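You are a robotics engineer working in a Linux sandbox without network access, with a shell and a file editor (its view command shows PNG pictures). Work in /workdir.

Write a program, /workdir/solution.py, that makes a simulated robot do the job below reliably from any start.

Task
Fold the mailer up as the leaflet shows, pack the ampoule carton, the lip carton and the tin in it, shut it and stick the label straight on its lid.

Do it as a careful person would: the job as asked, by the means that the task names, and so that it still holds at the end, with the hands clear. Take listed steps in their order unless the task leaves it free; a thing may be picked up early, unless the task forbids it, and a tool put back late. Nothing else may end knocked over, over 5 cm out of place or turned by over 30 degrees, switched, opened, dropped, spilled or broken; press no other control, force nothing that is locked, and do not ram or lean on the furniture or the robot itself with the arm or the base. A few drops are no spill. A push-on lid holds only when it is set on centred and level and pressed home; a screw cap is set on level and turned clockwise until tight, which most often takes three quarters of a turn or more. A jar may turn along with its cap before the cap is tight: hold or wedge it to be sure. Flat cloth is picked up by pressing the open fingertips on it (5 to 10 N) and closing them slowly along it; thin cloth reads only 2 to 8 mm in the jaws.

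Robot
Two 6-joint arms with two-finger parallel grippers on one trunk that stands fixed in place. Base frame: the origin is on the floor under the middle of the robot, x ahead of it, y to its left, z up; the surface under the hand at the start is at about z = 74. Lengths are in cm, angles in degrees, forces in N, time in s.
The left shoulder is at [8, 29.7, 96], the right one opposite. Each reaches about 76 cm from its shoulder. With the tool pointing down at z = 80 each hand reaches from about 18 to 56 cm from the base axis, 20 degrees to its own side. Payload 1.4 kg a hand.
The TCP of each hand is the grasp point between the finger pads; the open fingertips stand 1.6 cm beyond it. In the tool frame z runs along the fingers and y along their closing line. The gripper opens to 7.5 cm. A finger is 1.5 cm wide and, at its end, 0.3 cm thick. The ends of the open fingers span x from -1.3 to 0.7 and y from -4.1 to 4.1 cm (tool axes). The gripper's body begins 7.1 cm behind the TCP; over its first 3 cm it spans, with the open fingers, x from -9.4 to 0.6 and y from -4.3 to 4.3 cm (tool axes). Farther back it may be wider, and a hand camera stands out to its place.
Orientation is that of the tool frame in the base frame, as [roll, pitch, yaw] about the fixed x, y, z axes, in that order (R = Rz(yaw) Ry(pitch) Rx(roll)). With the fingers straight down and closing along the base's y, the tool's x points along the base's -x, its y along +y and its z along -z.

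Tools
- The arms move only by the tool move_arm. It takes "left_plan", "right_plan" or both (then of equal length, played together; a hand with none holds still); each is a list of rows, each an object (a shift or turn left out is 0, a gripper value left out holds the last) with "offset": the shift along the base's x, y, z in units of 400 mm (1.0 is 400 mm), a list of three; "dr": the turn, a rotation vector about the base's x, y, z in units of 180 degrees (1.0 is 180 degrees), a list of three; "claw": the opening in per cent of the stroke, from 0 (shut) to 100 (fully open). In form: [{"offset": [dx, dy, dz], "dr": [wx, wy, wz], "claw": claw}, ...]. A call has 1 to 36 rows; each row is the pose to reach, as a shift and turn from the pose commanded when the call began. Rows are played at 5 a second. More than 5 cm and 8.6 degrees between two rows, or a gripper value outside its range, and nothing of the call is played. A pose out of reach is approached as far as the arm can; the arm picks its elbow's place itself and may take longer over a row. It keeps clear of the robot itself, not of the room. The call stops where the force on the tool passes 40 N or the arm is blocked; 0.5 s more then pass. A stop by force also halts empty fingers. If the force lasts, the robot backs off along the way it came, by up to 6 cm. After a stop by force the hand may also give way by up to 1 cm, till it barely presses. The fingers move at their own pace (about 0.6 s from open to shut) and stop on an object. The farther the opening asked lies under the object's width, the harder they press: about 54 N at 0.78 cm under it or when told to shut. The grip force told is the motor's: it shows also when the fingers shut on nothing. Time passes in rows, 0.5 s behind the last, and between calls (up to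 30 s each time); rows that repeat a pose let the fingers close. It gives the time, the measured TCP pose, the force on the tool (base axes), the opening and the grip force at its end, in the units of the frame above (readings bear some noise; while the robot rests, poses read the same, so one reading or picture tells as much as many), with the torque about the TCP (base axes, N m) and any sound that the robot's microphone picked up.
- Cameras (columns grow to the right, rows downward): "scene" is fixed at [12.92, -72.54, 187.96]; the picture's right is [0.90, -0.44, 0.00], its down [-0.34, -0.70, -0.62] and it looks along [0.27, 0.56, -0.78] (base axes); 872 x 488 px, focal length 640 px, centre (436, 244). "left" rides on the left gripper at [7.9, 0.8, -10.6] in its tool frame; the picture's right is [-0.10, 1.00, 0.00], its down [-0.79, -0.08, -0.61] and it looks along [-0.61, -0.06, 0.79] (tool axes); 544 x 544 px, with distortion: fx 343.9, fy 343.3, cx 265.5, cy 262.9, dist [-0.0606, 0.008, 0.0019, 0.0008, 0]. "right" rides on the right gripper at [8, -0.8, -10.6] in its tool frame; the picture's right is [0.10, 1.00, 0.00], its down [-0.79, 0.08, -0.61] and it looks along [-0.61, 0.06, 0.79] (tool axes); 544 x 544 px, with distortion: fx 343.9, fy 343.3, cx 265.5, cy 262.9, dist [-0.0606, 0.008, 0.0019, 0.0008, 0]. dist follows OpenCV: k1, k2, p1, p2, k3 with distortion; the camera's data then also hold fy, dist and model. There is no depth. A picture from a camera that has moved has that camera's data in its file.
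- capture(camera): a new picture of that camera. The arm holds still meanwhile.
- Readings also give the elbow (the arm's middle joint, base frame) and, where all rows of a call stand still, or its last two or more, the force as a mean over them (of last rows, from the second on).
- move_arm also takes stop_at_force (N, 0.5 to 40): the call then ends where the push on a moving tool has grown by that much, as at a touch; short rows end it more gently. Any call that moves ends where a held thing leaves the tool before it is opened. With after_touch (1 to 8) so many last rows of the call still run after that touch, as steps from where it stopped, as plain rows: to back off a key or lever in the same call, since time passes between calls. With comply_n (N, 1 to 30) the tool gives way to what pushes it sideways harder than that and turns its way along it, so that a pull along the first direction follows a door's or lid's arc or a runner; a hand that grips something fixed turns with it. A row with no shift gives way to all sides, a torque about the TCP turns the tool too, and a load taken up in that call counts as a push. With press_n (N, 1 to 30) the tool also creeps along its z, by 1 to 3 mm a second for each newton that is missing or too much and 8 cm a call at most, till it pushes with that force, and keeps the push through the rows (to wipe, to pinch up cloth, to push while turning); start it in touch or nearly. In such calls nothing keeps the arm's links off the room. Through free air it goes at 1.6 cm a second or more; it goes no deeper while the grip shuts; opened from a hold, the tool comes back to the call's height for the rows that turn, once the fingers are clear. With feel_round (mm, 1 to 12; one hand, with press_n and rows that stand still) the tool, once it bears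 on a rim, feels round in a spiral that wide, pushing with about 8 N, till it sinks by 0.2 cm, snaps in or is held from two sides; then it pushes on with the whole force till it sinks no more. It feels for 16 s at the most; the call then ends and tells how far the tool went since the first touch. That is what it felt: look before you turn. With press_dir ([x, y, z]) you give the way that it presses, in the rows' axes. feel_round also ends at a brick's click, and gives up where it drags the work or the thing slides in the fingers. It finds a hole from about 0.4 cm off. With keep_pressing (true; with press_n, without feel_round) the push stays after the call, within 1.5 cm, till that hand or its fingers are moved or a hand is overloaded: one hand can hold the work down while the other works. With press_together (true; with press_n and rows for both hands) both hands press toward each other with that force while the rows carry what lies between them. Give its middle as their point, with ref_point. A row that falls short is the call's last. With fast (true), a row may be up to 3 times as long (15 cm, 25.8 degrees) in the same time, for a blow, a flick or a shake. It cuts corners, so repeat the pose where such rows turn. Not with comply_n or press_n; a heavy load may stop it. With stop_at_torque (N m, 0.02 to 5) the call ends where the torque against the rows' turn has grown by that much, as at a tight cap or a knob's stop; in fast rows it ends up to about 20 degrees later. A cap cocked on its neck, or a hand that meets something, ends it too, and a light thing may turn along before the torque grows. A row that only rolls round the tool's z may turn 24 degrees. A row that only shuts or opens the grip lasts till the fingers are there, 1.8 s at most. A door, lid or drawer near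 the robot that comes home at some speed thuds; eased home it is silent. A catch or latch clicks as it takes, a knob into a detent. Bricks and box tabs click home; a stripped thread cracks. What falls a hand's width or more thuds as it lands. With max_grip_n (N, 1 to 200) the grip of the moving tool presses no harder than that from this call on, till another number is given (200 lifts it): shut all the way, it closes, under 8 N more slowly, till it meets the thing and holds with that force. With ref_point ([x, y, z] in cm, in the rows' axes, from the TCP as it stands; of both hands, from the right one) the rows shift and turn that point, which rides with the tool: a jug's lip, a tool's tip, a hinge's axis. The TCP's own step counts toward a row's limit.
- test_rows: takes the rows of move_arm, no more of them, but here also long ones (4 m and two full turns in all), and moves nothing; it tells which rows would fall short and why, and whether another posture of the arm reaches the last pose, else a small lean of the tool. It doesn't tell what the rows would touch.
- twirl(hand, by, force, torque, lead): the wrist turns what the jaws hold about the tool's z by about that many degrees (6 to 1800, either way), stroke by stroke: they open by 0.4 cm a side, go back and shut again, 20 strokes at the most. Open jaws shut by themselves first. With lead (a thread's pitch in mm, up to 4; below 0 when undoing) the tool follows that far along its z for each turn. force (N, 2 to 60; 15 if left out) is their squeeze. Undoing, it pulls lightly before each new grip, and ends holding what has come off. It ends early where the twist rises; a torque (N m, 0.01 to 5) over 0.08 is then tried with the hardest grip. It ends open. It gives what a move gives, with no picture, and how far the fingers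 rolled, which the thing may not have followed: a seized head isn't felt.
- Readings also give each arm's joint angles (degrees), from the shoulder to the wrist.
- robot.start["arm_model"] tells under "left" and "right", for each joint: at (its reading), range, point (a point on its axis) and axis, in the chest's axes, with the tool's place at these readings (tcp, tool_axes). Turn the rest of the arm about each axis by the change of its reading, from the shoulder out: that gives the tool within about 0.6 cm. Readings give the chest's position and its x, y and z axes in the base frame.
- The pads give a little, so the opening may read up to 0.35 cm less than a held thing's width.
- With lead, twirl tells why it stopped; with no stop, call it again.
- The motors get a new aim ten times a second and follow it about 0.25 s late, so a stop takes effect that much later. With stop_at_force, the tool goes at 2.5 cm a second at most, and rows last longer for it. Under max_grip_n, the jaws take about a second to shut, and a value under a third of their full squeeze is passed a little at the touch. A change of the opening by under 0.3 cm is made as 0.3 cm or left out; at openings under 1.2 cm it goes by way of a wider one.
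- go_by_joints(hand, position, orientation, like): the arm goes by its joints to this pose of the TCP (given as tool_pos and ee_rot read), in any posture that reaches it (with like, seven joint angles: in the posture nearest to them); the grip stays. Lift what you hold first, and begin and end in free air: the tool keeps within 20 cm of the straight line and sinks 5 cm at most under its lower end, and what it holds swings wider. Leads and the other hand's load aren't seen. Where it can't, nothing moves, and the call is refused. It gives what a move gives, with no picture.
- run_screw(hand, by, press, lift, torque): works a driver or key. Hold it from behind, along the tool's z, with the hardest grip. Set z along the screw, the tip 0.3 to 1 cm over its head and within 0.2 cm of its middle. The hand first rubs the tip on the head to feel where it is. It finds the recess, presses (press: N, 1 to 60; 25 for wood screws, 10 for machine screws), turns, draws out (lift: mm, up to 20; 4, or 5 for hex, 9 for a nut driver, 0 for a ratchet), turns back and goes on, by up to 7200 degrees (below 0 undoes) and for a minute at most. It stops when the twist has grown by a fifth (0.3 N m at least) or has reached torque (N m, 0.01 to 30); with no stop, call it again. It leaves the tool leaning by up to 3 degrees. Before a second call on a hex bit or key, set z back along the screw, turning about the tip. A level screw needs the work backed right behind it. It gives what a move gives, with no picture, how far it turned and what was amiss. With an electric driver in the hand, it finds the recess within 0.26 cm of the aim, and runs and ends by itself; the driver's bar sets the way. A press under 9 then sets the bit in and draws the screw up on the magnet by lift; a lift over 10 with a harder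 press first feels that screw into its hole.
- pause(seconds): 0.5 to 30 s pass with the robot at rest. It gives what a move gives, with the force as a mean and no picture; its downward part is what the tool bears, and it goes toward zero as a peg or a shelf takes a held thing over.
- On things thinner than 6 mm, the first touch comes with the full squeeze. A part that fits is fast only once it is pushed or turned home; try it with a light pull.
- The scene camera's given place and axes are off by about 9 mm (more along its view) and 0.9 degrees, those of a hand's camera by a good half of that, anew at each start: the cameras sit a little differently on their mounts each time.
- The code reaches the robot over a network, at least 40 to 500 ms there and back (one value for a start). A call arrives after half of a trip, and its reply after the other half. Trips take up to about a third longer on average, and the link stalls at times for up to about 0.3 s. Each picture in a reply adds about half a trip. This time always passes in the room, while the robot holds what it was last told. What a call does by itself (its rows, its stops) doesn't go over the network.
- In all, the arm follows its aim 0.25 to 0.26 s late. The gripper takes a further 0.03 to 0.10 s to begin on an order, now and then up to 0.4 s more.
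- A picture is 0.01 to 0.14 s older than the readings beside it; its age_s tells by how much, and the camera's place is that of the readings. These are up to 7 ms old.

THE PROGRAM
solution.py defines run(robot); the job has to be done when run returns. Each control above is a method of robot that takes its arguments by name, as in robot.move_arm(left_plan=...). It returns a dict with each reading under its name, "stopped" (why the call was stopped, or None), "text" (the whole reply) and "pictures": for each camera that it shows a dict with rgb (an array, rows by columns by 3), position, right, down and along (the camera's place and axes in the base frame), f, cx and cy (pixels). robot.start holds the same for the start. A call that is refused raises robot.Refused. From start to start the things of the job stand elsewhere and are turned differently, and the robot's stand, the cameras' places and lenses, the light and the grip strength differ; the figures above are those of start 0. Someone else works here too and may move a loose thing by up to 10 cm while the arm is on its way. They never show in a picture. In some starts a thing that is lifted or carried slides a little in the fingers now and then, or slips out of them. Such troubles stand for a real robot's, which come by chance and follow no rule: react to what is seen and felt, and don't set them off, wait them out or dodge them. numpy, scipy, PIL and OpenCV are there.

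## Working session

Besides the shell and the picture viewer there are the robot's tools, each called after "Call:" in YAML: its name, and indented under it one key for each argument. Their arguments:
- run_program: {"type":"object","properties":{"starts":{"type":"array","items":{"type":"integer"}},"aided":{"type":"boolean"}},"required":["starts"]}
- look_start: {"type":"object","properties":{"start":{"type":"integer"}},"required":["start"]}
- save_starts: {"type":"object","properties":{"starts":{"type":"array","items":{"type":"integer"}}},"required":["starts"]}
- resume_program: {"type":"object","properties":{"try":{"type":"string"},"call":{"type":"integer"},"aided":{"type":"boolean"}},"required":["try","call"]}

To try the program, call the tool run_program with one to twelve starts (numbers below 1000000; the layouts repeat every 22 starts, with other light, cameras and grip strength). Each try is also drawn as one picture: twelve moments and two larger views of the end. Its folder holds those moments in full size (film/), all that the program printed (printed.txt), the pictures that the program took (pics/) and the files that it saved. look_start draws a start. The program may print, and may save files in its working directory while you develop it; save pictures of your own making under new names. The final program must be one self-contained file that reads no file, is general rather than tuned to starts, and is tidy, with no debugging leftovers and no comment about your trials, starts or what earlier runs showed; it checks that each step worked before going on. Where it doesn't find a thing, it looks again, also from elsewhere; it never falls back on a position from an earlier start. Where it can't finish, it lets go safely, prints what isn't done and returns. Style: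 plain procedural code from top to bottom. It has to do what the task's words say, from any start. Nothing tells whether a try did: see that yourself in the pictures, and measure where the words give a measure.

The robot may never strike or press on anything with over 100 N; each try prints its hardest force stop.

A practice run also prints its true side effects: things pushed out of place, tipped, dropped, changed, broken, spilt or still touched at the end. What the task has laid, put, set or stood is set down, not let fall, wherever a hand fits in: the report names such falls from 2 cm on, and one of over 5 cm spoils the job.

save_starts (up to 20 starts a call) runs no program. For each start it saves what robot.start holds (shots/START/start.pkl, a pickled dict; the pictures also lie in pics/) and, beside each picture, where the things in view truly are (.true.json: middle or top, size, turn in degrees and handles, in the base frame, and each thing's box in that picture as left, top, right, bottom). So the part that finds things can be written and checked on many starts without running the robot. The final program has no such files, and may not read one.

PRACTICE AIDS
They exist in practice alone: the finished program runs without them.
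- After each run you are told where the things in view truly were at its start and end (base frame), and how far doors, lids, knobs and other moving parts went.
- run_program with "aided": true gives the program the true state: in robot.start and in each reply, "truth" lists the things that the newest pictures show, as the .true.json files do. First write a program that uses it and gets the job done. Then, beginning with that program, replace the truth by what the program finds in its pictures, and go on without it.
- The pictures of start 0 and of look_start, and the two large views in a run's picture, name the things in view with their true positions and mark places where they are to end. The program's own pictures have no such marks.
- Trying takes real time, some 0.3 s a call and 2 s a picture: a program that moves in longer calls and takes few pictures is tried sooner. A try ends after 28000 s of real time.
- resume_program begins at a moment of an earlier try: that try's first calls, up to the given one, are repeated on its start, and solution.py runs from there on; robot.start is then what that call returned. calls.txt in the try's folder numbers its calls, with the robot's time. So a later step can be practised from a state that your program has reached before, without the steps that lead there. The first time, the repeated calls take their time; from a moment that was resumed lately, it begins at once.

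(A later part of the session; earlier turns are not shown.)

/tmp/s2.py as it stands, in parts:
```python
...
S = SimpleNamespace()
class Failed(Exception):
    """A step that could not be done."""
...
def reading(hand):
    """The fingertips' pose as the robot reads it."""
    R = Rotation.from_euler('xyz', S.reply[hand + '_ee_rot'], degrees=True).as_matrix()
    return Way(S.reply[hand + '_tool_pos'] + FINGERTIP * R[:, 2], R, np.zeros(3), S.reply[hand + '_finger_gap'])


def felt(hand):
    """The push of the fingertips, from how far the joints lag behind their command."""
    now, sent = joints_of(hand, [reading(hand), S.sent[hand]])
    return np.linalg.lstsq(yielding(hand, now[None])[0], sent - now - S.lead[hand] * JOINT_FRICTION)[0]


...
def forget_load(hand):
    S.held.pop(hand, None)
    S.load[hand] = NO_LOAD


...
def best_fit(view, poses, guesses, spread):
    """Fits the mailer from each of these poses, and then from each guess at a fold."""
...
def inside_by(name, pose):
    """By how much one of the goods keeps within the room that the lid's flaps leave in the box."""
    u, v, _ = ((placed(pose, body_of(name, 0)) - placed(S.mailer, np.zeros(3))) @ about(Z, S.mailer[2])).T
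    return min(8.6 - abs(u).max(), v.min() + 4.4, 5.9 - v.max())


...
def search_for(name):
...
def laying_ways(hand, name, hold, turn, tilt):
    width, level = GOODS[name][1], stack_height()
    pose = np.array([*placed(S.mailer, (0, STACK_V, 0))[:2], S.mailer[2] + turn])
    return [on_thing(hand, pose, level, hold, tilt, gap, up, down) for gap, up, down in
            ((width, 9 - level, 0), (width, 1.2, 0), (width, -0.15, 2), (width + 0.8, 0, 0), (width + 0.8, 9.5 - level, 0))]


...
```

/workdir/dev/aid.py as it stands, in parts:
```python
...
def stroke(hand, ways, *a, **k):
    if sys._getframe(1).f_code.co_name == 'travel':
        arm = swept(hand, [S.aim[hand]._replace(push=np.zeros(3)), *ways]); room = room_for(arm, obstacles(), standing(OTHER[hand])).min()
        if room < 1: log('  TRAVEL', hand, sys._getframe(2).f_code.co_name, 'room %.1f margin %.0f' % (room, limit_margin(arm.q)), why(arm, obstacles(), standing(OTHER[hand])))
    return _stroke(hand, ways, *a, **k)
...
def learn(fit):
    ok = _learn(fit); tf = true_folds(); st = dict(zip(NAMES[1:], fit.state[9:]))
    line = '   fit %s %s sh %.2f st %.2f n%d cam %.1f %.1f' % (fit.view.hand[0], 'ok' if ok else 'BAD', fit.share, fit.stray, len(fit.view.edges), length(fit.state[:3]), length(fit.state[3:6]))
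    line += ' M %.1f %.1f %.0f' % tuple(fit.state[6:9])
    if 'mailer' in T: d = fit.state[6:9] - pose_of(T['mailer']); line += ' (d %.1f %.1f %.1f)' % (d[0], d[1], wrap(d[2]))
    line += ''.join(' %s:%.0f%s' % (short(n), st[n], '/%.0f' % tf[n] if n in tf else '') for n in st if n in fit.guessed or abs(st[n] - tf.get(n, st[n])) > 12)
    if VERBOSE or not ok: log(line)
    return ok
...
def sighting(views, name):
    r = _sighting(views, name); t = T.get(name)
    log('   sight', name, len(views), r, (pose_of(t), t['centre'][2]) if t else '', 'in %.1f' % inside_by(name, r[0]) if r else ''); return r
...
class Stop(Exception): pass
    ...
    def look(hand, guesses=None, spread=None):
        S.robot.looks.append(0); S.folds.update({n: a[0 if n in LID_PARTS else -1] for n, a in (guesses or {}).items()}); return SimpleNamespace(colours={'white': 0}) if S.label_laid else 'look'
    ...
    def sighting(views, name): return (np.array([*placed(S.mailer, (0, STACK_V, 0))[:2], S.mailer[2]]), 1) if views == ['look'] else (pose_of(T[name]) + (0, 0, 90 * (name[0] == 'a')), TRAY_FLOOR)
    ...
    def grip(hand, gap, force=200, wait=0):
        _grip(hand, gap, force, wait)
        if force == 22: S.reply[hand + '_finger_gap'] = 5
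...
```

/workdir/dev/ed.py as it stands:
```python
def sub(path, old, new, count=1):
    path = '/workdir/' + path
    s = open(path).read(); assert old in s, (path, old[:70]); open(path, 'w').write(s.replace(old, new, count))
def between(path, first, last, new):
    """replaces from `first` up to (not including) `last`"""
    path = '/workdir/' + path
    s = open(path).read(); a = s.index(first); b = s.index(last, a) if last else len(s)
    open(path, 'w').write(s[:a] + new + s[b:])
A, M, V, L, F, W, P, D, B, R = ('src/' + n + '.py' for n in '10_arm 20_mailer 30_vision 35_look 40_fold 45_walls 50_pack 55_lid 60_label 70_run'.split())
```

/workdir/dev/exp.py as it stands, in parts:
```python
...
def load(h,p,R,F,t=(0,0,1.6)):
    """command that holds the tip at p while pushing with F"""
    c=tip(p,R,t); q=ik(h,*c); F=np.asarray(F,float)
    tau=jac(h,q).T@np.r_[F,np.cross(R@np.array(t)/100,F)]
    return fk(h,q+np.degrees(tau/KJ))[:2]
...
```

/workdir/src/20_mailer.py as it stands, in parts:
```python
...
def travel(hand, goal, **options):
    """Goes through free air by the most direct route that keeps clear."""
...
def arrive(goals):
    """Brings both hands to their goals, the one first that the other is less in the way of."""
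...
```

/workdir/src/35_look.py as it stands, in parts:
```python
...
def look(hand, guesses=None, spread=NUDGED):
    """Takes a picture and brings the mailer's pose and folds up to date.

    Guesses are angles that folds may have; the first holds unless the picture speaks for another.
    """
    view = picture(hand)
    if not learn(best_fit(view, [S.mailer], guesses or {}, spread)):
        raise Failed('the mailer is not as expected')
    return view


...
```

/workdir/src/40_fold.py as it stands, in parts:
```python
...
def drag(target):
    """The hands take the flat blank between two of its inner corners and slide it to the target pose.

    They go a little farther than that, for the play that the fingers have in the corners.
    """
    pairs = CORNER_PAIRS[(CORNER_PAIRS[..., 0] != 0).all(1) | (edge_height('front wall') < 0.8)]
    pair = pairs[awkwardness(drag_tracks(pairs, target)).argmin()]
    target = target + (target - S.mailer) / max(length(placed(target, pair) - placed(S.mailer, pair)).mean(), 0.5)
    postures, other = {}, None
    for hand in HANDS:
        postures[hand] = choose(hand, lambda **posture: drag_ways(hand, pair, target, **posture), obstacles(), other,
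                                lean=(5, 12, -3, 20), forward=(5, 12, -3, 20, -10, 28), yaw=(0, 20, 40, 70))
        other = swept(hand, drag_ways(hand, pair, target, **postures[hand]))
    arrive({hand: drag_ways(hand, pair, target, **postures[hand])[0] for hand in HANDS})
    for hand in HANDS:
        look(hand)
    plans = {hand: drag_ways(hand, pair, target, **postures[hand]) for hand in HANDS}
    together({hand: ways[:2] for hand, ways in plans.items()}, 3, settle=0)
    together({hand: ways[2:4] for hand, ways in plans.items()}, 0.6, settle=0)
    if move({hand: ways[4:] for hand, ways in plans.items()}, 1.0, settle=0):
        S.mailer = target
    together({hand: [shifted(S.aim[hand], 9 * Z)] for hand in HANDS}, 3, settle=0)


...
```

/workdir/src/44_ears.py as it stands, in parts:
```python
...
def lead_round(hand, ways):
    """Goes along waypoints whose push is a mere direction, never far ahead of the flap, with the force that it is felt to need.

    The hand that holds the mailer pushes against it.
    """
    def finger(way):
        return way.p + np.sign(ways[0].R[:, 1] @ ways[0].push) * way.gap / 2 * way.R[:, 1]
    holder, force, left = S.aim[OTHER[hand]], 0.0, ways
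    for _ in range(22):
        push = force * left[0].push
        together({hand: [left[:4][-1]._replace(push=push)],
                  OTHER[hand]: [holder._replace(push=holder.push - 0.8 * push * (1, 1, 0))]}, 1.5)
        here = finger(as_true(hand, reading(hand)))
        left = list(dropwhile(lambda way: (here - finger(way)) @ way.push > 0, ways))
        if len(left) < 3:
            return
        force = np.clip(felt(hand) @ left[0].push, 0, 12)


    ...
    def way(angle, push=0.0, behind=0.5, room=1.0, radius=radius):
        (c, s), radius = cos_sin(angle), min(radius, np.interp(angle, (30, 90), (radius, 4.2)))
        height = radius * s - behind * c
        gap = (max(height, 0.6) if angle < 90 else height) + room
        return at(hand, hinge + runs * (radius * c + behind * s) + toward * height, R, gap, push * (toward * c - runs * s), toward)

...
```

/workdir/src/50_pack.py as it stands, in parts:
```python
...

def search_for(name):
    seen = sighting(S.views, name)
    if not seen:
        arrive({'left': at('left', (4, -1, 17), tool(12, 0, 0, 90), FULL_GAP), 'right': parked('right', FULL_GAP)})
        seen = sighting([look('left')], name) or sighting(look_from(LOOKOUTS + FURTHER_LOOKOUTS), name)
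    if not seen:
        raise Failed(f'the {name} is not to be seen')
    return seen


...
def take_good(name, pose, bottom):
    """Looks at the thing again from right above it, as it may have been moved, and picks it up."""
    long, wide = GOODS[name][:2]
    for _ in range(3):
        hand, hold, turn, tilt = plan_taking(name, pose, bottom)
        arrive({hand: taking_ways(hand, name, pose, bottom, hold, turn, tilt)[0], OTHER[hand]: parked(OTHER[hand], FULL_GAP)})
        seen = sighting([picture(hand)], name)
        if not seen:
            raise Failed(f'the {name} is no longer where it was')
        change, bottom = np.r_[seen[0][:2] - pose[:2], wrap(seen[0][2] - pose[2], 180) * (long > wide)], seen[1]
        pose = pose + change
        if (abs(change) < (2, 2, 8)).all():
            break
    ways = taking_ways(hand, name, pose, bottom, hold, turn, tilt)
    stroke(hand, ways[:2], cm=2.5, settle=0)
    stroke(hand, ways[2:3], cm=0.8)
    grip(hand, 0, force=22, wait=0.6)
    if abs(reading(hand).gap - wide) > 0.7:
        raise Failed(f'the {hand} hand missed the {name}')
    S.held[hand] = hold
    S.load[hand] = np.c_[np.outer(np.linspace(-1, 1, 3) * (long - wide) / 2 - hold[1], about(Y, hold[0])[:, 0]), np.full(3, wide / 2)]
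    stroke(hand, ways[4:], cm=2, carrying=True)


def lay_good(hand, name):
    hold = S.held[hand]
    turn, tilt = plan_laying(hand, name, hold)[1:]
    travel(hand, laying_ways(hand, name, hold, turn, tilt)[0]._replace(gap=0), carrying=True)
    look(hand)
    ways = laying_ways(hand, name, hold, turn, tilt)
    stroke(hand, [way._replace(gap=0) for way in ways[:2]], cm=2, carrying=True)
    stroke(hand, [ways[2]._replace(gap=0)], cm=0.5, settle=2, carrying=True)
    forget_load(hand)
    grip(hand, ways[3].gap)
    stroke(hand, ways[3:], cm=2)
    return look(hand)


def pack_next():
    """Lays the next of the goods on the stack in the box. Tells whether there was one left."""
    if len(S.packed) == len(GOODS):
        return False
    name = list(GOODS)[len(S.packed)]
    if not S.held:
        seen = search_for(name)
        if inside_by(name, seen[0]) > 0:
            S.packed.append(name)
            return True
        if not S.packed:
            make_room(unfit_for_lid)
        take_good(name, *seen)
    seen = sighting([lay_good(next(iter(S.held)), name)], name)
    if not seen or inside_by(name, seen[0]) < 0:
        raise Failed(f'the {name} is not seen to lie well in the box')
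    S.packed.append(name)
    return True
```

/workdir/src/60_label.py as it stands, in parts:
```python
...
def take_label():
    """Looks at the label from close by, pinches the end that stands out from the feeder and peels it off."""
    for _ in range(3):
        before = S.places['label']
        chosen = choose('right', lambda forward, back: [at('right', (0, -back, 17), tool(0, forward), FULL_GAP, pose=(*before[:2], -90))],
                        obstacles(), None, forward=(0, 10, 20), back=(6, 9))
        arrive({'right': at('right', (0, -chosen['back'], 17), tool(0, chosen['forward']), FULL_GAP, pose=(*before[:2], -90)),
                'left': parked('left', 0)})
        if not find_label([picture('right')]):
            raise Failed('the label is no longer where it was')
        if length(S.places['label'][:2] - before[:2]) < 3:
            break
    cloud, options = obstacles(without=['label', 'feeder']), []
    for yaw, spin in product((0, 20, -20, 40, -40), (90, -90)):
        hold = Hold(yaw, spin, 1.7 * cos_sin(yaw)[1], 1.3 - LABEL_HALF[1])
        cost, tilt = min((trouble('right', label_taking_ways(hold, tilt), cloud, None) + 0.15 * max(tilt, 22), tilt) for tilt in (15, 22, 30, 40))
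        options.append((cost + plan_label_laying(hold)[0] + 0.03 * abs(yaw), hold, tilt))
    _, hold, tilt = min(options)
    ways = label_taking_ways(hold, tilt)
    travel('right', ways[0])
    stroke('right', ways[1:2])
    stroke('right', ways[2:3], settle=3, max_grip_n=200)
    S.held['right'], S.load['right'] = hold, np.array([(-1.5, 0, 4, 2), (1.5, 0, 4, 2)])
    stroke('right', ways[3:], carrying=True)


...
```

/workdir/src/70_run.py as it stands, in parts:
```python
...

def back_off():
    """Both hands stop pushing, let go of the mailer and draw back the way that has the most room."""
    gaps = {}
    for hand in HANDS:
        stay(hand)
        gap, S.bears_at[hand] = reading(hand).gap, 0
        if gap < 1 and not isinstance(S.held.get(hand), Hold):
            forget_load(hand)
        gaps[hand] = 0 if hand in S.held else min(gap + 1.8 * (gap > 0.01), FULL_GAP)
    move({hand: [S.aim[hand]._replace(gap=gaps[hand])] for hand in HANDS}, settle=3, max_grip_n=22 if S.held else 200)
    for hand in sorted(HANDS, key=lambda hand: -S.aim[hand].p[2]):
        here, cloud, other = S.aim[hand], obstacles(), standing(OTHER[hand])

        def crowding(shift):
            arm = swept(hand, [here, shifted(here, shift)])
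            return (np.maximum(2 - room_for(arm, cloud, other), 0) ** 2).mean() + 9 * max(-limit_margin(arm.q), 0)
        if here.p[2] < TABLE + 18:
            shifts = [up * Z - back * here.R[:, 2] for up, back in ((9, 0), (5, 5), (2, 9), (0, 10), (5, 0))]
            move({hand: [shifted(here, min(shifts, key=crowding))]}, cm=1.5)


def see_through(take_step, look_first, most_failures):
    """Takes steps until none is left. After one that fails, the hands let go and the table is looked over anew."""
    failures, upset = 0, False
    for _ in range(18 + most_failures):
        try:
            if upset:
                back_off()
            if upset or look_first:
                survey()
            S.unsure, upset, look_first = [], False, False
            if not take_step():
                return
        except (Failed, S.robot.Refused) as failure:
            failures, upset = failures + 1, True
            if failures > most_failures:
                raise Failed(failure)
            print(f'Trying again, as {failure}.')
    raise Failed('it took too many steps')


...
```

```bash
cd /workdir; cat > /tmp/e2.py <<'EOF'
import sys; sys.path.insert(0,'dev')
from ed import *
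sub(L, '''    if not learn(best_fit(view, [S.mailer], guesses or {}, spread)):
        raise Failed('the mailer is not as expected')
''', '''    fit = best_fit(view, [S.mailer], guesses or {}, spread)
    if not learn(fit) and (guesses or fit.stray > 0.08 or len(view.edges) < 40):
        raise Failed('the mailer is not as expected')
''')
sub(L, '''    Guesses are angles that folds may have; the first holds unless the picture speaks for another.
''', '''    Guesses are angles that folds may have; the first holds unless the picture speaks for another.
    A picture that shows little of the mailer need only agree with what is known.
''')
sub(P, '''def search_for(name):
    seen = sighting(S.views, name)
''', '''def search_for(name, views):
    seen = sighting(views, name)
''')
sub(P, "        seen = search_for(name)\n", "        seen = search_for(name, S.views)\n")
sub(P, '''    seen = sighting([lay_good(next(iter(S.held)), name)], name)
    if not seen or inside_by(name, seen[0]) < 0:
        raise Failed(f'the {name} is not seen to lie well in the box')''', '''    if inside_by(name, search_for(name, [lay_good(next(iter(S.held)), name)])[0]) < 0:
        raise Failed(f'the {name} does not lie well in the box')''')
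sub(P, '''    look(hand)
    ways = laying_ways(hand, name, hold, turn, tilt)
''', '''    look(hand)
    if lost_good(hand):
        raise Failed(f'the {name} slipped out of the {hand} hand')
    ways = laying_ways(hand, name, hold, turn, tilt)
''')
sub(P, '''def lay_good(hand, name):''', '''def lost_good(hand):
    return reading(hand).gap < 3.6 or 'left the tool' in (S.reply.get('stopped') or '')


def lay_good(hand, name):''')
sub(P, "    S.held[hand] = hold\n", "    S.held[hand], S.taken_along = hold, ways\n")
sub(B, "    S.held['right'], S.load['right'] = hold, np.array([(-1.5, 0, 4, 2), (1.5, 0, 4, 2)])", "    S.held['right'], S.taken_along, S.load['right'] = hold, ways, np.array([(-1.5, 0, 4, 2), (1.5, 0, 4, 2)])")
sub(R, "        if gap < 1 and not isinstance(S.held.get(hand), Hold):", "        if lost_good(hand) and not isinstance(S.held.get(hand), Hold):")
sub(R, '''def see_through(''', '''def put_back():
    """What a hand still holds is set down where it was taken."""
    for hand in list(S.held):
        *open_ways, gripping, lifted = S.taken_along
        travel(hand, lifted)
        stroke(hand, [gripping])
        forget_load(hand)
        grip(hand, open_ways[-1].gap)
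        stroke(hand, open_ways[::-1])


def see_through(''')
sub(R, '''        back_off()
        arrive({hand: parked''', '''        back_off()
        put_back()
        arrive({hand: parked''')
EOF
python3 /tmp/e2.py; grep -nE 'PRINT' runs/078_start{11,15,2,10}/log.txt | cut -c1-170; grep -B14 'left wing did not' runs/078_start11/log.txt | cut -c1-210 | head -40
```

```text
runs/078_start11/log.txt:538:PRINT Trying again, as the left wing did not fold over.
runs/078_start15/log.txt:413:PRINT Trying again, as the lip carton is not seen to lie well in the box.
runs/078_start15/log.txt:522:PRINT Trying again, as the left wing did not fold over.
runs/078_start2/log.txt:411:PRINT Trying again, as the tabs of the right wall did not click home.
runs/078_start2/log.txt:511:PRINT Trying again, as the mailer is not as expected.
runs/078_start2/log.txt:642:PRINT Trying again, as the right hand finds no way to its work.
runs/078_start10/log.txt:119:PRINT Trying again, as a hand was stopped on its way.
runs/078_start10/log.txt:384:PRINT Trying again, as the tabs of the left wall did not click home.
runs/078_start10/log.txt:417:PRINT Trying again, as the mailer is not to be seen.
runs/078_start10/log.txt:446:PRINT Stopped, as the mailer is not to be seen. Not done: folding the mailer, packing, shutting the lid, sticking the label on.
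#449 lead_round l tip 13.0 6.4 12.2 err -0.2 0.4 0.7 F 0 3 0 g1.61 | 38.1,1.4,-89 t0 lbe:90 llW:16 lwT:79 rbe:90 riw:91 rlW:172 row:90 rwT:89 tf:66
#450 lead_round l tip 13.0 6.4 12.3 err -0.1 0.7 0.7 F 1 7 -0 g2.0 | 38.1,1.4,-88 t0 lbe:90 llW:16 lwT:79 rbe:90 riw:91 rlW:172 row:90 rwT:89 tf:66
#451 lead_round l tip 13.0 6.5 12.3 err 0.0 0.9 0.8 F 2 6 -1 g2.28 | 38.0,1.4,-88 t0 lbe:90 llW:16 lwT:79 rbe:90 riw:91 rlW:172 row:90 rwT:89 tf:66
#452 lead_round l tip 13.0 6.5 12.3 err 0.0 0.9 0.8 F 2 5 -0 g2.28 | 38.0,1.4,-88 t0 lbe:90 llW:16 lwT:79 rbe:90 riw:91 rlW:172 row:90 rwT:89 tf:66
#453 lead_round l tip 13.0 6.5 12.3 err 0.0 0.9 0.7 F 1 2 -1 g2.28 | 38.0,1.4,-88 t0 lbe:90 llW:16 lwT:79 rbe:90 riw:91 rlW:172 row:90 rwT:89 tf:66
#454 lead_round l tip 13.0 6.2 12.3 err 0.0 0.6 0.7 F 1 3 -1 g2.28 | 37.9,1.4,-88 t0 lbe:90 llW:17 lwT:79 rbe:90 riw:91 rlW:172 row:90 rwT:89 tf:66
#455 lead_round l tip 13.0 6.3 12.3 err 0.1 0.8 0.7 F 3 9 -1 g2.55 | 37.9,1.4,-88 t0 lbe:90 llW:19 lwT:79 rbe:90 riw:91 rlW:172 row:90 rwT:89 tf:66
#456 lead_round l tip 13.0 6.3 12.3 err 0.1 0.8 0.7 F 3 5 -1 g2.55 | 37.9,1.4,-88 t0 lbe:90 llW:19 lwT:79 rbe:90 riw:91 rlW:172 row:90 rwT:89 tf:66
#457 lead_round l tip 13.0 6.3 12.3 err 0.1 0.8 0.7 F 2 5 -1 g2.55 | 37.9,1.4,-88 t0 lbe:90 llW:19 lwT:79 rbe:90 riw:91 rlW:172 row:90 rwT:89 tf:66
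#458 lead_round l tip 12.9 6.3 12.3 err 0.2 0.9 0.8 F 3 6 -1 g2.83 | 37.9,1.4,-88 t0 lbe:90 llW:20 lwT:79 rbe:90 riw:91 rlW:172 row:90 rwT:89 tf:66
#459 lead_round l tip 12.9 6.0 12.3 err 0.2 0.7 0.7 F -1 1 -1 g2.83 | 37.9,1.4,-88 t0 lbe:90 llW:21 lwT:79 rbe:90 riw:91 rlW:172 row:90 rwT:89 tf:66
#460 lead_round l tip 12.8 6.0 12.3 err 0.2 0.8 0.7 F 4 7 -1 g2.83 | 37.9,1.4,-88 t0 lbe:90 llW:23 lwT:79 rbe:90 riw:91 rlW:172 row:90 rwT:89 tf:66
#461 pinch_fold l tip 8.9 7.4 12.1 err 2.2 2.8 0.6 F 10 7 0 g2.83 | 38.0,0.5,-88 t0 lbe:90 llW:41 lwT:79 rbe:90 riw:91 rlW:172 row:90 rwT:89 tf:66
#462 pinch_fold l tip 8.3 7.0 12.0 err 0.8 1.4 0.4 F 2 -3 1 g0.0 | 38.1,0.6,-89 t0 lbe:90 liw:100 llW:21 lwT:79 rbe:90 riw:91 rlW:172 row:90 rwT:89
PRINT Trying again, as the left wing did not fold over.
```

```bash
cd /workdir; grep -B32 'left wing did not' runs/078_start11/log.txt | cut -c1-130 | head -20; echo; grep -B30 'left wing did not' runs/078_start15/log.txt | cut -c1-135 | sed 's/lbe.*llW/llW/' ; echo; for s in 7 14; do grep -E 'lead_round l|pinch_fold l' runs/078_start$s/log.txt | tail -14 | sed 's/| .*llW/llW/' | cut -c1-100; echo; done
```

```text
#431 lead_round r tip 6.9 4.8 12.0 err -0.2 -0.1 0.4 F 3 -4 1 g3.91 | 38.1,1.6,-88 t0 lbe:90 liw:100 lwT:79 rbe:90 riw:91 rlW:135 
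#432 pinch_fold r tip 6.9 4.5 11.6 err 0.2 -0.2 0.0 F 0 6 -2 g1.84 | 38.0,1.7,-88 t0 lbe:90 liw:100 lwT:79 rbe:90 riw:91 rlW:148 r
#433 pinch_fold r tip 7.3 5.2 11.5 err -0.2 -0.4 -0.0 F -2 2 0 g0.48 | 38.0,1.6,-88 t0 lbe:90 liw:100 lwT:79 rbe:90 riw:91 rlW:172
#434 fold_lid_flaps l tip 7.4 5.4 12.1 err 0.0 -0.1 0.6 F 1 -3 0 g3.52 | 38.1,1.5,-89 t0 lbe:90 liw:100 lwT:79 rbe:90 riw:91 rlW:1
#435 fold_lid_flaps l tip 16.2 5.7 15.9 err 0.2 0.2 0.5 F -2 -1 1 g3.52 | 38.1,1.5,-89 t0 bw:90 rbe:90 rfe:90 riw:91 rlW:172 row:9
#437 cap l 38.1,1.5,-89 t0 bw:90 rbe:90 rfe:90 riw:91 rlW:172 row:90 rwT:89 tf:66
   fit l ok sh 0.69 st 0.02 n340 cam 0.1 0.3 M 38.0 0.5 -88 (d -0.1 -1.0 1.1)
#438 pinch_fold l tip 12.3 9.8 12.3 err -0.1 0.1 0.7 F 3 5 -0 g2.83 | 38.1,1.5,-89 t0 lbe:90 lwT:79 rbe:90 riw:91 rlW:172 row:90 r
#439 lead_round l tip 13.1 7.3 12.3 err -0.1 0.8 0.8 F 0 7 -3 g1.61 | 38.1,1.5,-89 t0 lbe:90 llW:11 lwT:79 rbe:90 riw:91 rlW:172 r
#440 lead_round l tip 13.1 7.3 12.3 err -0.1 0.8 0.8 F 0 6 -0 g1.61 | 38.1,1.5,-89 t0 lbe:90 llW:11 lwT:79 rbe:90 riw:91 rlW:172 r
#441 lead_round l tip 13.1 7.3 12.3 err -0.1 0.8 0.8 F 1 6 -1 g1.61 | 38.1,1.5,-89 t0 lbe:90 llW:11 lwT:79 rbe:90 riw:91 rlW:172 r
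#442 lead_round l tip 13.1 7.3 12.3 err -0.1 0.8 0.8 F 0 5 -0 g1.61 | 38.1,1.5,-89 t0 lbe:90 llW:11 lwT:79 rbe:90 riw:91 rlW:172 r
#443 lead_round l tip 13.1 7.3 12.3 err -0.1 0.8 0.8 F 1 6 -1 g1.61 | 38.1,1.5,-89 t0 lbe:90 llW:11 lwT:79 rbe:90 riw:91 rlW:172 r
#444 lead_round l tip 13.1 7.3 12.3 err -0.1 0.8 0.8 F 1 6 -1 g1.61 | 38.1,1.5,-89 t0 lbe:90 llW:11 lwT:79 rbe:90 riw:91 rlW:172 r
#445 lead_round l tip 13.1 7.1 12.4 err -0.1 0.9 0.8 F 0 6 -0 g1.61 | 38.1,1.5,-89 t0 lbe:90 llW:12 lwT:79 rbe:90 riw:91 rlW:172 r
#446 lead_round l tip 13.1 6.9 12.3 err -0.1 0.6 0.7 F 2 5 -1 g1.61 | 38.1,1.5,-89 t0 lbe:90 llW:13 lwT:79 rbe:90 riw:91 rlW:172 r
#447 lead_round l tip 13.0 6.8 12.3 err -0.1 0.8 0.8 F 1 6 -2 g1.61 | 38.1,1.5,-89 t0 lbe:90 llW:13 lwT:79 rbe:90 riw:91 rlW:172 r
#448 lead_round l tip 13.0 6.9 12.3 err -0.1 0.9 0.8 F 2 6 -1 g1.61 | 38.1,1.5,-89 t0 lbe:90 llW:13 lwT:79 rbe:90 riw:91 rlW:172 r
#449 lead_round l tip 13.0 6.4 12.2 err -0.2 0.4 0.7 F 0 3 0 g1.61 | 38.1,1.4,-89 t0 lbe:90 llW:16 lwT:79 rbe:90 riw:91 rlW:172 ro
#450 lead_round l tip 13.0 6.4 12.3 err -0.1 0.7 0.7 F 1 7 -0 g2.0 | 38.1,1.4,-88 t0 lbe:90 llW:16 lwT:79 rbe:90 riw:91 rlW:172 ro

#427 pinch_fold r tip 7.2 5.4 11.6 err -0.2 -0.2 0.1 F -1 -3 -0 g0.5 | 37.8,0.1,-90 t0 lbe:90 liw:93 lwT:86 rbe:90 riw:89 rlW:172 row:9
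#428 fold_lid_flaps l tip 7.4 5.5 12.1 err -0.2 0.0 0.6 F -0 -1 0 g3.51 | 38.0,0.1,-91 t0 lbe:90 liw:93 lwT:86 rbe:90 riw:89 rlW:172 ro
#429 fold_lid_flaps l tip 16.1 5.3 15.7 err -0.2 0.1 0.2 F -3 -7 0 g3.51 | 38.0,0.1,-91 t0 bw:90 rbe:90 rfe:90 riw:89 rlW:172 row:90 rw
#431 cap l 38.0,0.1,-91 t0 bw:90 rbe:90 rfe:90 riw:89 rlW:172 row:90 rwT:90 tf:63
   fit l ok sh 0.72 st 0.01 n351 cam 0.0 0.2 M 37.8 -0.9 -91 (d -0.2 -1.0 0.0)
#432 pinch_fold l tip 12.3 9.9 12.0 err -0.2 0.2 0.4 F 2 2 -1 g2.81 | 38.0,0.1,-91 t0 lbe:90 lwT:86 rbe:90 riw:89 rlW:172 row:90 rwT:90
#433 lead_round l tip 12.9 7.2 12.1 err -0.3 0.7 0.5 F 0 6 -0 g1.6 | 38.0,0.0,-91 t0 llW:11 lwT:86 rbe:90 riw:89 rlW:172 row:90 
#434 lead_round l tip 12.9 7.0 12.1 err -0.3 0.8 0.6 F 0 5 -0 g1.6 | 38.0,0.0,-91 t0 llW:12 lwT:86 rbe:90 riw:89 rlW:172 row:90 
#435 lead_round l tip 12.9 6.9 12.1 err -0.2 0.9 0.6 F 1 6 -0 g1.6 | 38.0,0.0,-91 t0 llW:13 lwT:86 rbe:90 riw:89 rlW:172 row:90 
#436 lead_round l tip 12.9 6.9 12.1 err -0.2 0.9 0.6 F -0 6 -0 g1.6 | 38.0,0.0,-91 t0 llW:12 lwT:86 rbe:90 riw:89 rlW:172 row:90
#437 lead_round l tip 12.9 6.9 12.1 err -0.2 0.9 0.6 F -0 6 -1 g1.6 | 38.0,0.0,-91 t0 llW:12 lwT:86 rbe:90 riw:89 rlW:172 row:90
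#438 lead_round l tip 12.9 6.9 12.1 err -0.2 0.9 0.6 F 0 6 -0 g1.6 | 38.0,0.0,-91 t0 llW:12 lwT:86 rbe:90 riw:89 rlW:172 row:90 
#439 lead_round l tip 12.9 6.9 12.1 err -0.2 0.9 0.6 F 0 5 -1 g1.6 | 38.0,0.0,-91 t0 llW:12 lwT:86 rbe:90 riw:89 rlW:172 row:90 
#440 lead_round l tip 12.9 6.9 12.1 err -0.2 0.9 0.6 F 0 5 -2 g1.6 | 38.0,0.0,-91 t0 llW:12 lwT:86 rbe:90 riw:89 rlW:172 row:90 
#441 lead_round l tip 12.9 6.9 12.1 err -0.2 0.9 0.6 F 1 5 -2 g1.6 | 38.0,0.0,-91 t0 llW:12 lwT:86 rbe:90 riw:89 rlW:172 row:90 
#442 lead_round l tip 12.9 6.9 12.1 err -0.2 0.9 0.6 F -0 5 0 g1.6 | 38.0,0.0,-91 t0 llW:12 lwT:86 rbe:90 riw:89 rlW:172 row:90 
#443 lead_round l tip 12.9 6.9 12.1 err -0.2 0.9 0.6 F -0 5 -0 g1.6 | 38.0,0.0,-91 t0 llW:12 lwT:86 rbe:90 riw:89 rlW:172 row:90
#444 lead_round l tip 12.9 6.9 12.1 err -0.2 0.8 0.6 F -1 5 -0 g1.6 | 38.0,0.0,-91 t0 llW:12 lwT:86 rbe:90 riw:89 rlW:172 row:90
#445 lead_round l tip 12.9 6.9 12.1 err -0.2 0.8 0.6 F -1 4 -2 g1.6 | 38.0,0.0,-91 t0 llW:12 lwT:86 rbe:90 riw:89 rlW:172 row:90
#446 lead_round l tip 12.9 6.8 12.1 err -0.2 0.8 0.6 F -0 5 0 g1.6 | 38.0,0.0,-91 t0 llW:12 lwT:86 rbe:90 riw:89 rlW:172 row:90 
#447 lead_round l tip 12.9 6.8 12.1 err -0.2 0.8 0.6 F 0 5 -1 g1.6 | 38.0,0.0,-91 t0 llW:12 lwT:86 rbe:90 riw:89 rlW:172 row:90 
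#448 lead_round l tip 12.9 6.8 12.1 err -0.2 0.8 0.6 F -1 5 -1 g1.6 | 38.0,0.0,-91 t0 llW:12 lwT:86 rbe:90 riw:89 rlW:172 row:90
#449 lead_round l tip 12.9 6.8 12.1 err -0.2 0.8 0.6 F 1 5 -1 g1.6 | 38.0,0.0,-91 t0 llW:12 lwT:86 rbe:90 riw:89 rlW:172 row:90 
#450 lead_round l tip 12.9 6.8 12.1 err -0.2 0.8 0.6 F 0 5 -1 g1.6 | 38.0,0.0,-91 t0 llW:12 lwT:86 rbe:90 riw:89 rlW:172 row:90 
#451 lead_round l tip 12.9 6.8 12.1 err -0.2 0.8 0.6 F -1 5 -1 g1.6 | 38.0,0.0,-91 t0 llW:12 lwT:86 rbe:90 riw:89 rlW:172 row:90
#452 lead_round l tip 12.9 6.8 12.1 err -0.2 0.8 0.6 F -0 5 -1 g1.6 | 38.0,0.0,-91 t0 llW:12 lwT:86 rbe:90 riw:89 rlW:172 row:90
#453 lead_round l tip 12.9 6.8 12.1 err -0.2 0.8 0.6 F 0 5 -1 g1.6 | 38.0,0.0,-91 t0 llW:12 lwT:86 rbe:90 riw:89 rlW:172 row:90 
#454 lead_round l tip 12.9 6.8 12.1 err -0.2 0.8 0.6 F -1 4 -0 g1.6 | 38.0,0.0,-91 t0 llW:12 lwT:86 rbe:90 riw:89 rlW:172 row:90
#455 pinch_fold l tip 7.9 7.4 12.7 err 1.2 2.8 1.2 F 6 8 0 g2.62 | 37.3,-0.4,-88 t0 llW:14 lwT:86 rbe:90 riw:89 rlW:172 row:90 r
#456 pinch_fold l tip 7.6 6.7 12.2 err 0.1 1.1 0.6 F 0 -3 1 g0.0 | 37.3,-0.3,-89 t0 llW:10 lwT:86 rbe:90 riw:89 rlW:172 row:90 r
PRINT Trying again, as the left wing did not fold over.

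#482 lead_round l tip 12.9 5.8 11.4 err 0.2 0.5 -0.2 F 4 5 -2 g2.69 llW:20 lwT:86 rbe:90 riw:89 rlW:
#483 lead_round l tip 12.9 5.8 11.3 err 0.3 0.5 -0.2 F 3 5 -2 g2.97 llW:22 lwT:86 rbe:90 riw:89 rlW:
#484 lead_round l tip 12.7 5.4 11.4 err 0.2 0.3 -0.2 F 3 4 -2 g3.25 llW:29 low:90 lwT:86 rbe:90 riw:
#485 lead_round l tip 12.2 5.0 11.3 err 0.1 -0.0 -0.2 F 4 5 -1 g3.57 llW:42 low:90 lwT:86 rbe:90 riw
#486 lead_round l tip 11.5 4.7 11.2 err -0.1 -0.1 -0.3 F 3 4 -0 g4.17 llW:57 low:90 lwT:86 rbe:90 ri
#487 lead_round l tip 10.8 5.0 11.3 err 0.2 0.5 -0.3 F 4 3 -0 g4.55 llW:67 low:90 lwT:86 rbe:90 riw:
#488 lead_round l tip 10.3 5.0 11.2 err 0.3 0.6 -0.4 F 4 5 -1 g4.55 llW:74 low:90 lwT:86 rbe:90 riw:
#489 lead_round l tip 9.7 4.8 11.1 err 0.2 0.3 -0.4 F 4 4 -2 g4.83 llW:86 low:90 lwT:86 rbe:90 riw:8
#490 lead_round l tip 9.3 4.7 11.1 err 0.5 0.2 -0.5 F 3 5 -1 g4.83 llW:94 low:90 lwT:86 rbe:90 riw:8
#491 lead_round l tip 8.5 4.5 11.1 err 0.2 0.0 -0.4 F 2 2 -1 g4.55 llW:106 low:90 lwT:86 rbe:90 riw:
#492 lead_round l tip 7.8 4.7 11.3 err 0.2 0.0 -0.2 F 2 -0 0 g4.23 llW:117 low:90 lwT:86 rbe:90 riw:
#493 lead_round l tip 7.0 5.0 11.2 err 0.1 0.1 -0.3 F 3 1 1 g3.74 llW:129 low:90 lwT:86 rbe:90 riw:8
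#494 pinch_fold l tip 7.0 5.1 11.2 err 0.3 0.5 -0.4 F 2 2 -1 g2.69 llW:137 low:90 lwT:86 rbe:90 riw:
#495 pinch_fold l tip 7.3 5.8 11.2 err -0.1 0.2 -0.3 F -1 -3 1 g0.49 llW:172 low:90 lwT:86 rbe:90 ri

#442 lead_round l tip 13.2 7.1 12.2 err 0.0 0.6 0.6 F 1 5 0 g1.62 llW:9 lwT:85 rbe:90 riw:90 rlW:172
#443 lead_round l tip 13.2 7.0 12.2 err -0.0 0.7 0.7 F 0 6 -0 g1.62 llW:10 lwT:85 rbe:90 riw:90 rlW:
#444 lead_round l tip 13.0 6.6 12.2 err -0.1 0.6 0.7 F -0 7 -2 g1.62 llW:12 lwT:85 rbe:90 riw:90 rlW
#445 lead_round l tip 13.0 6.4 12.2 err -0.1 0.5 0.7 F 2 6 -1 g1.62 llW:14 lwT:85 rbe:90 riw:90 rlW:
#446 lead_round l tip 12.9 6.2 12.2 err -0.1 0.5 0.7 F 0 5 -2 g2.02 llW:15 lwT:85 rbe:90 riw:90 rlW:
#447 lead_round l tip 12.9 6.0 12.2 err -0.0 0.5 0.7 F 2 5 -2 g2.51 llW:19 lwT:85 rbe:90 riw:90 rlW:
#448 lead_round l tip 12.7 5.8 12.2 err 0.1 0.6 0.7 F 3 5 0 g2.98 llW:22 lwT:85 rbe:90 riw:90 rlW:17
#449 lead_round l tip 12.3 5.2 12.2 err -0.2 0.1 0.7 F 3 9 -1 g3.26 llW:36 lwT:85 rbe:90 riw:90 rlW:
#450 lead_round l tip 11.4 4.5 12.1 err -0.3 -0.2 0.6 F 2 5 -2 g3.95 llW:59 low:90 lwT:85 rbe:90 riw
#451 lead_round l tip 10.0 4.0 12.1 err -0.6 -0.5 0.5 F 2 5 -1 g4.55 llW:84 low:90 lwT:85 rbe:90 riw
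#452 lead_round l tip 8.7 4.3 12.2 err -0.4 -0.1 0.6 F 2 5 -1 g4.55 llW:103 low:90 lwT:85 rbe:90 riw
#453 lead_round l tip 7.3 4.7 12.4 err -0.5 0.1 0.9 F 3 -4 2 g4.26 llW:125 lwT:85 rbe:90 riw:90 rlW:
#454 pinch_fold l tip 6.9 4.8 12.0 err 0.2 0.3 0.5 F 3 1 2 g2.69 llW:138 lwT:85 rbe:90 riw:90 rlW:17
#455 pinch_fold l tip 7.2 5.7 12.0 err -0.2 0.1 0.5 F -1 -4 1 g0.5 llW:172 lwT:85 rbe:90 riw:90 rlW:
```

```bash
cd /workdir; cat > /tmp/e3.py <<'EOF'
import sys; sys.path.insert(0,'dev')
from ed import *
E='src/44_ears.py'
sub(E, '''        left = list(dropwhile(lambda way: (here - finger(way)) @ way.push > 0, ways))
        if len(left) < 3:
            return
        force = np.clip(felt(hand) @ left[0].push, 0, 12)''', '''        before, left = len(left), list(dropwhile(lambda way: (here - finger(way)) @ way.push > 0, ways))
        if len(left) < 3:
            return
        force = np.clip(felt(hand) @ left[0].push + 1.3 * (len(left) >= before), 0, 13)''')
EOF
python3 /tmp/e3.py; grep -nE 'label|^==|PRINT|  drag|  room' runs/078_start10/log.txt | cut -c1-260 | head -30; ls runs/078_start10 runs/078_start10/film; sed -n 1,60p dev/aid.py | cut -c1-220
```

```text
13:   label True [ 41.59 -27.77 -81.77] [ 41.8 -27.6 -81. ]
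14:== 012_fold_front_wall t=16.7
15:  drag [  41.31    9.84 -222.64] -> [  34.75   10.75 -178.43] room [3.89 3.1  2.3  3.1  3.5 ]
32:  drag [  33.88    9.35 -183.48] -> [  37.25   12.   -136.74] room [2.3 3.5 3.5 3.7 2.7]
49:  drag [  35.37   12.24 -142.24] -> [  31.      9.5  -116.12] room [5.29 5.7  5.5  4.5  3.5 ]
66:  drag [  29.9     9.42 -119.27] -> [ 38.5   7.  -90. ] room [ 4.5  3.1  0.5 -1.5 -3.5]
119:PRINT Trying again, as a hand was stopped on its way.
138:   label False [ 41.59 -27.77 -81.77] [  46.1  -26.1 -104. ]
139:== 102_fold_front_wall t=183.0
140:  drag [ 39.11   6.94 -86.78] -> [ 38.5   6.  -90. ] room [-0.5 -0.5  0.5  0.5  0.5]
157:  drag [ 39.02   5.59 -86.24] -> [ 38.5   6.  -90. ] room [-0.5 -0.5  0.5  0.5  0.5]
194:== 140_fold_front_ear_right t=259.5
227:== 171_fold_front_ear_left t=298.5
266:== 208_fold_back_ear_right t=344.1
298:== 236_fold_back_ear_left t=394.0
317:== 253_build_left_wall t=426.0
330:   label True [  45.87  -26.16 -105.52] [  46.1  -26.1 -104. ]
331:  room unfit_for_left_wall [  38.36    1.8  -109.16] -> [  38.36    1.8  -109.16] unfit 0.0 (0 s)
384:PRINT Trying again, as the tabs of the left wall did not click home.
417:PRINT Trying again, as the mailer is not to be seen.
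446:PRINT Stopped, as the mailer is not to be seen. Not done: folding the mailer, packing, shutting the lid, sticking the label on.
449:END 737.5 33.7,7.7,-104 t44 fw:83 lbe:87 lfe:89 liw:66 low:51 lwT:38 {'ampoule carton': ([49.7, 43.6, 75.2], -85.0), 'lip carton': ([31.7, 42.7, 75.2], -85.0), 'tin': ([39.0, 43.0, 75.2], -87.0), 'label': ([46.1, -26.1, 81.5], -104.0)}
runs/078_start10:
calls.txt
cp_012_fold_front_wall.pkl
cp_102_fold_front_wall.pkl
cp_140_fold_front_ear_right.pkl
cp_171_fold_front_ear_left.pkl
cp_208_fold_back_ear_right.pkl
cp_236_fold_back_ear_left.pkl
cp_253_build_left_wall.pkl
film
film.png
log.txt
looks.pkl
pics
printed.txt
solution.py

runs/078_start10/film:
00_0s.png
01_30s.png
02_69s.png
03_99s.png
04_126s.png
05_160s.png
06_229s.png
07_286s.png
08_355s.png
09_443s.png
10_648s.png
11_738s.png


# ================================================================ development aids
import builtins, pickle, json, base64, sys, time
np.set_printoptions(precision=2, suppress=True, linewidth=200)
T = {}; QS = []
DRY = __name__ == '__main__'
def log(*a):
    if DRY: builtins.print(*a)
    else:
        with open('log.txt', 'a') as f: builtins.print(*a, file=f)
def note(r):
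    for t in r.get('truth') or []: T[t['name']] = t
def short(n): return ''.join(w[0] if w not in ('wing', 'top') else w[0].upper() for w in n.split())
def angles(r):
    d = {t['name'].replace('mailer ', ''): t for t in r.get('truth') or []}
    m = d.get('mailer')
    return (f"{m['centre'][0]},{m['centre'][1]},{m['yaw']:.0f} t{m.get('tilt')} " if m else '') + ' '.join(short(n) + ':%.0f' % t['now'] for n, t in sorted(d.items()) if 'now' in t and abs(t['now']) > 1.5)
class Spy:
    def __init__(self, robot): self.r = robot; self.start = robot.start; self.n = 0; self.Refused = robot.Refused; self.looks = []
    def move_arm(self, **kw):
        r = self.r.move_arm(**kw); self.n += 1; note(r)
        extra = [l for l in r['text'].split('\n') if l and not l.startswith(('left_', 'right_', 'left joints allow', 'right joints allow', 'time_s', 'chest', 'truth', 'stops so'))]
        if extra or r['stopped']: log('   TEXT', (r['stopped'] or '')[:170], [e[:150] for e in extra if not e.startswith('stopped')], r['left_ft_force'], r['right_ft_force'])
        return r
    def capture(self, camera):
        r = self.r.capture(camera=camera); self.n += 1; note(r)
        if VERBOSE: log(f'#{self.n + BASE} cap {camera[0]}', angles(r))
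        self.looks.append(dict(call=self.n + BASE, camera=camera, truth=dict(T), fresh=[t['name'] for t in r.get('truth') or []], state=state(('room', 'clutter')), reply={k: v for k, v in S.reply.items() if k not in ('pi
        if not DRY: pickle.dump(self.looks, open('looks.pkl', 'wb'))
        return r
    def __getattr__(self, k): return getattr(self.r, k)
def state(skip=()): return pickle.loads(pickle.dumps({k: (v if k not in ('aim', 'sent') else {h: tuple(w) for h, w in v.items()}) for k, v in vars(S).items() if k not in ('robot', 'reply', 'views', 'held', *skip)} | {'he
def checkpoint(name):
    log(f'== {name} t={S.reply["time_s"]}')
    if not DRY: pickle.dump((S.robot.n + BASE, state(), T), open(f'cp_{name}.pkl', 'wb'))
def why(arm, cloud, other):
    c = arm.centres[:arm.real]; d, i = cloud.query(c); d = d - arm.radii; r, b = np.unravel_index(d.argmin(), d.shape)
    loc = (cloud.data[i[r, b]] - placed(S.mailer, np.zeros(3))) @ about(Z, S.mailer[2])
    out = 'cloud %.1f ball %d row %d/%d at %s' % (d.min(), b, r, arm.real, loc.round(0))
    out += ' table %.1f' % (c[..., 2] - TABLE - arm.radii)[:, :len(ARM_BALLS)].min()
    out += ' beam %.1f' % (np.hypot(np.maximum(arm.centres[:, 5:, 0] - BEAM[0], 0), np.maximum(arm.centres[:, 5:, 2] - BEAM[1], 0)) - arm.radii[5:]).min()
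    if other is not None: out += ' arm %.1f' % min((length(arm.centres[:, :, None] - o[None, None]) - arm.radii[:, None] - other.radii).min() for o in other.centres)
    return out
_move, _choose = move, choose
def move(plans, *a, **k):
    ok = _move(plans, *a, **k)
    f = sys._getframe(1); names = []
    while f and len(names) < 2:
        if f.f_code.co_name not in ('stroke', 'grip', 'together'): names.append(f'{f.f_code.co_name}:{f.f_lineno}')
        f = f.f_back
    if VERBOSE and not DRY and (VERBOSE > 1 or not names[0].startswith(('travel', 'let_go')) or not ok):
        B = about(Z, S.mailer[2])
        for h, w in list(plans.items())[:1 if names[0].startswith(('lead_round', 'pinch_fold')) else 2]:
            f1 = lambda v: ' '.join('%.1f' % x for x in v)
            log(f'#{S.robot.n + BASE} {names[0].split(":")[0]} {h[0]} tip {f1(tip_on_mailer(h))} err {f1((as_true(h, reading(h)).p - w[-1].p) @ B * (OUTWARD[h], 1, 1))} F {" ".join("%.0f" % x for x in np.array(S.reply[h 
    return ok
def choose(hand, make, cloud, other, **choices):
    t = time.time(); c = _choose(hand, make, cloud, other, **choices); ways = make(**c); arm = swept(hand, ways)
    cost = trouble(hand, ways, cloud, other)
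```

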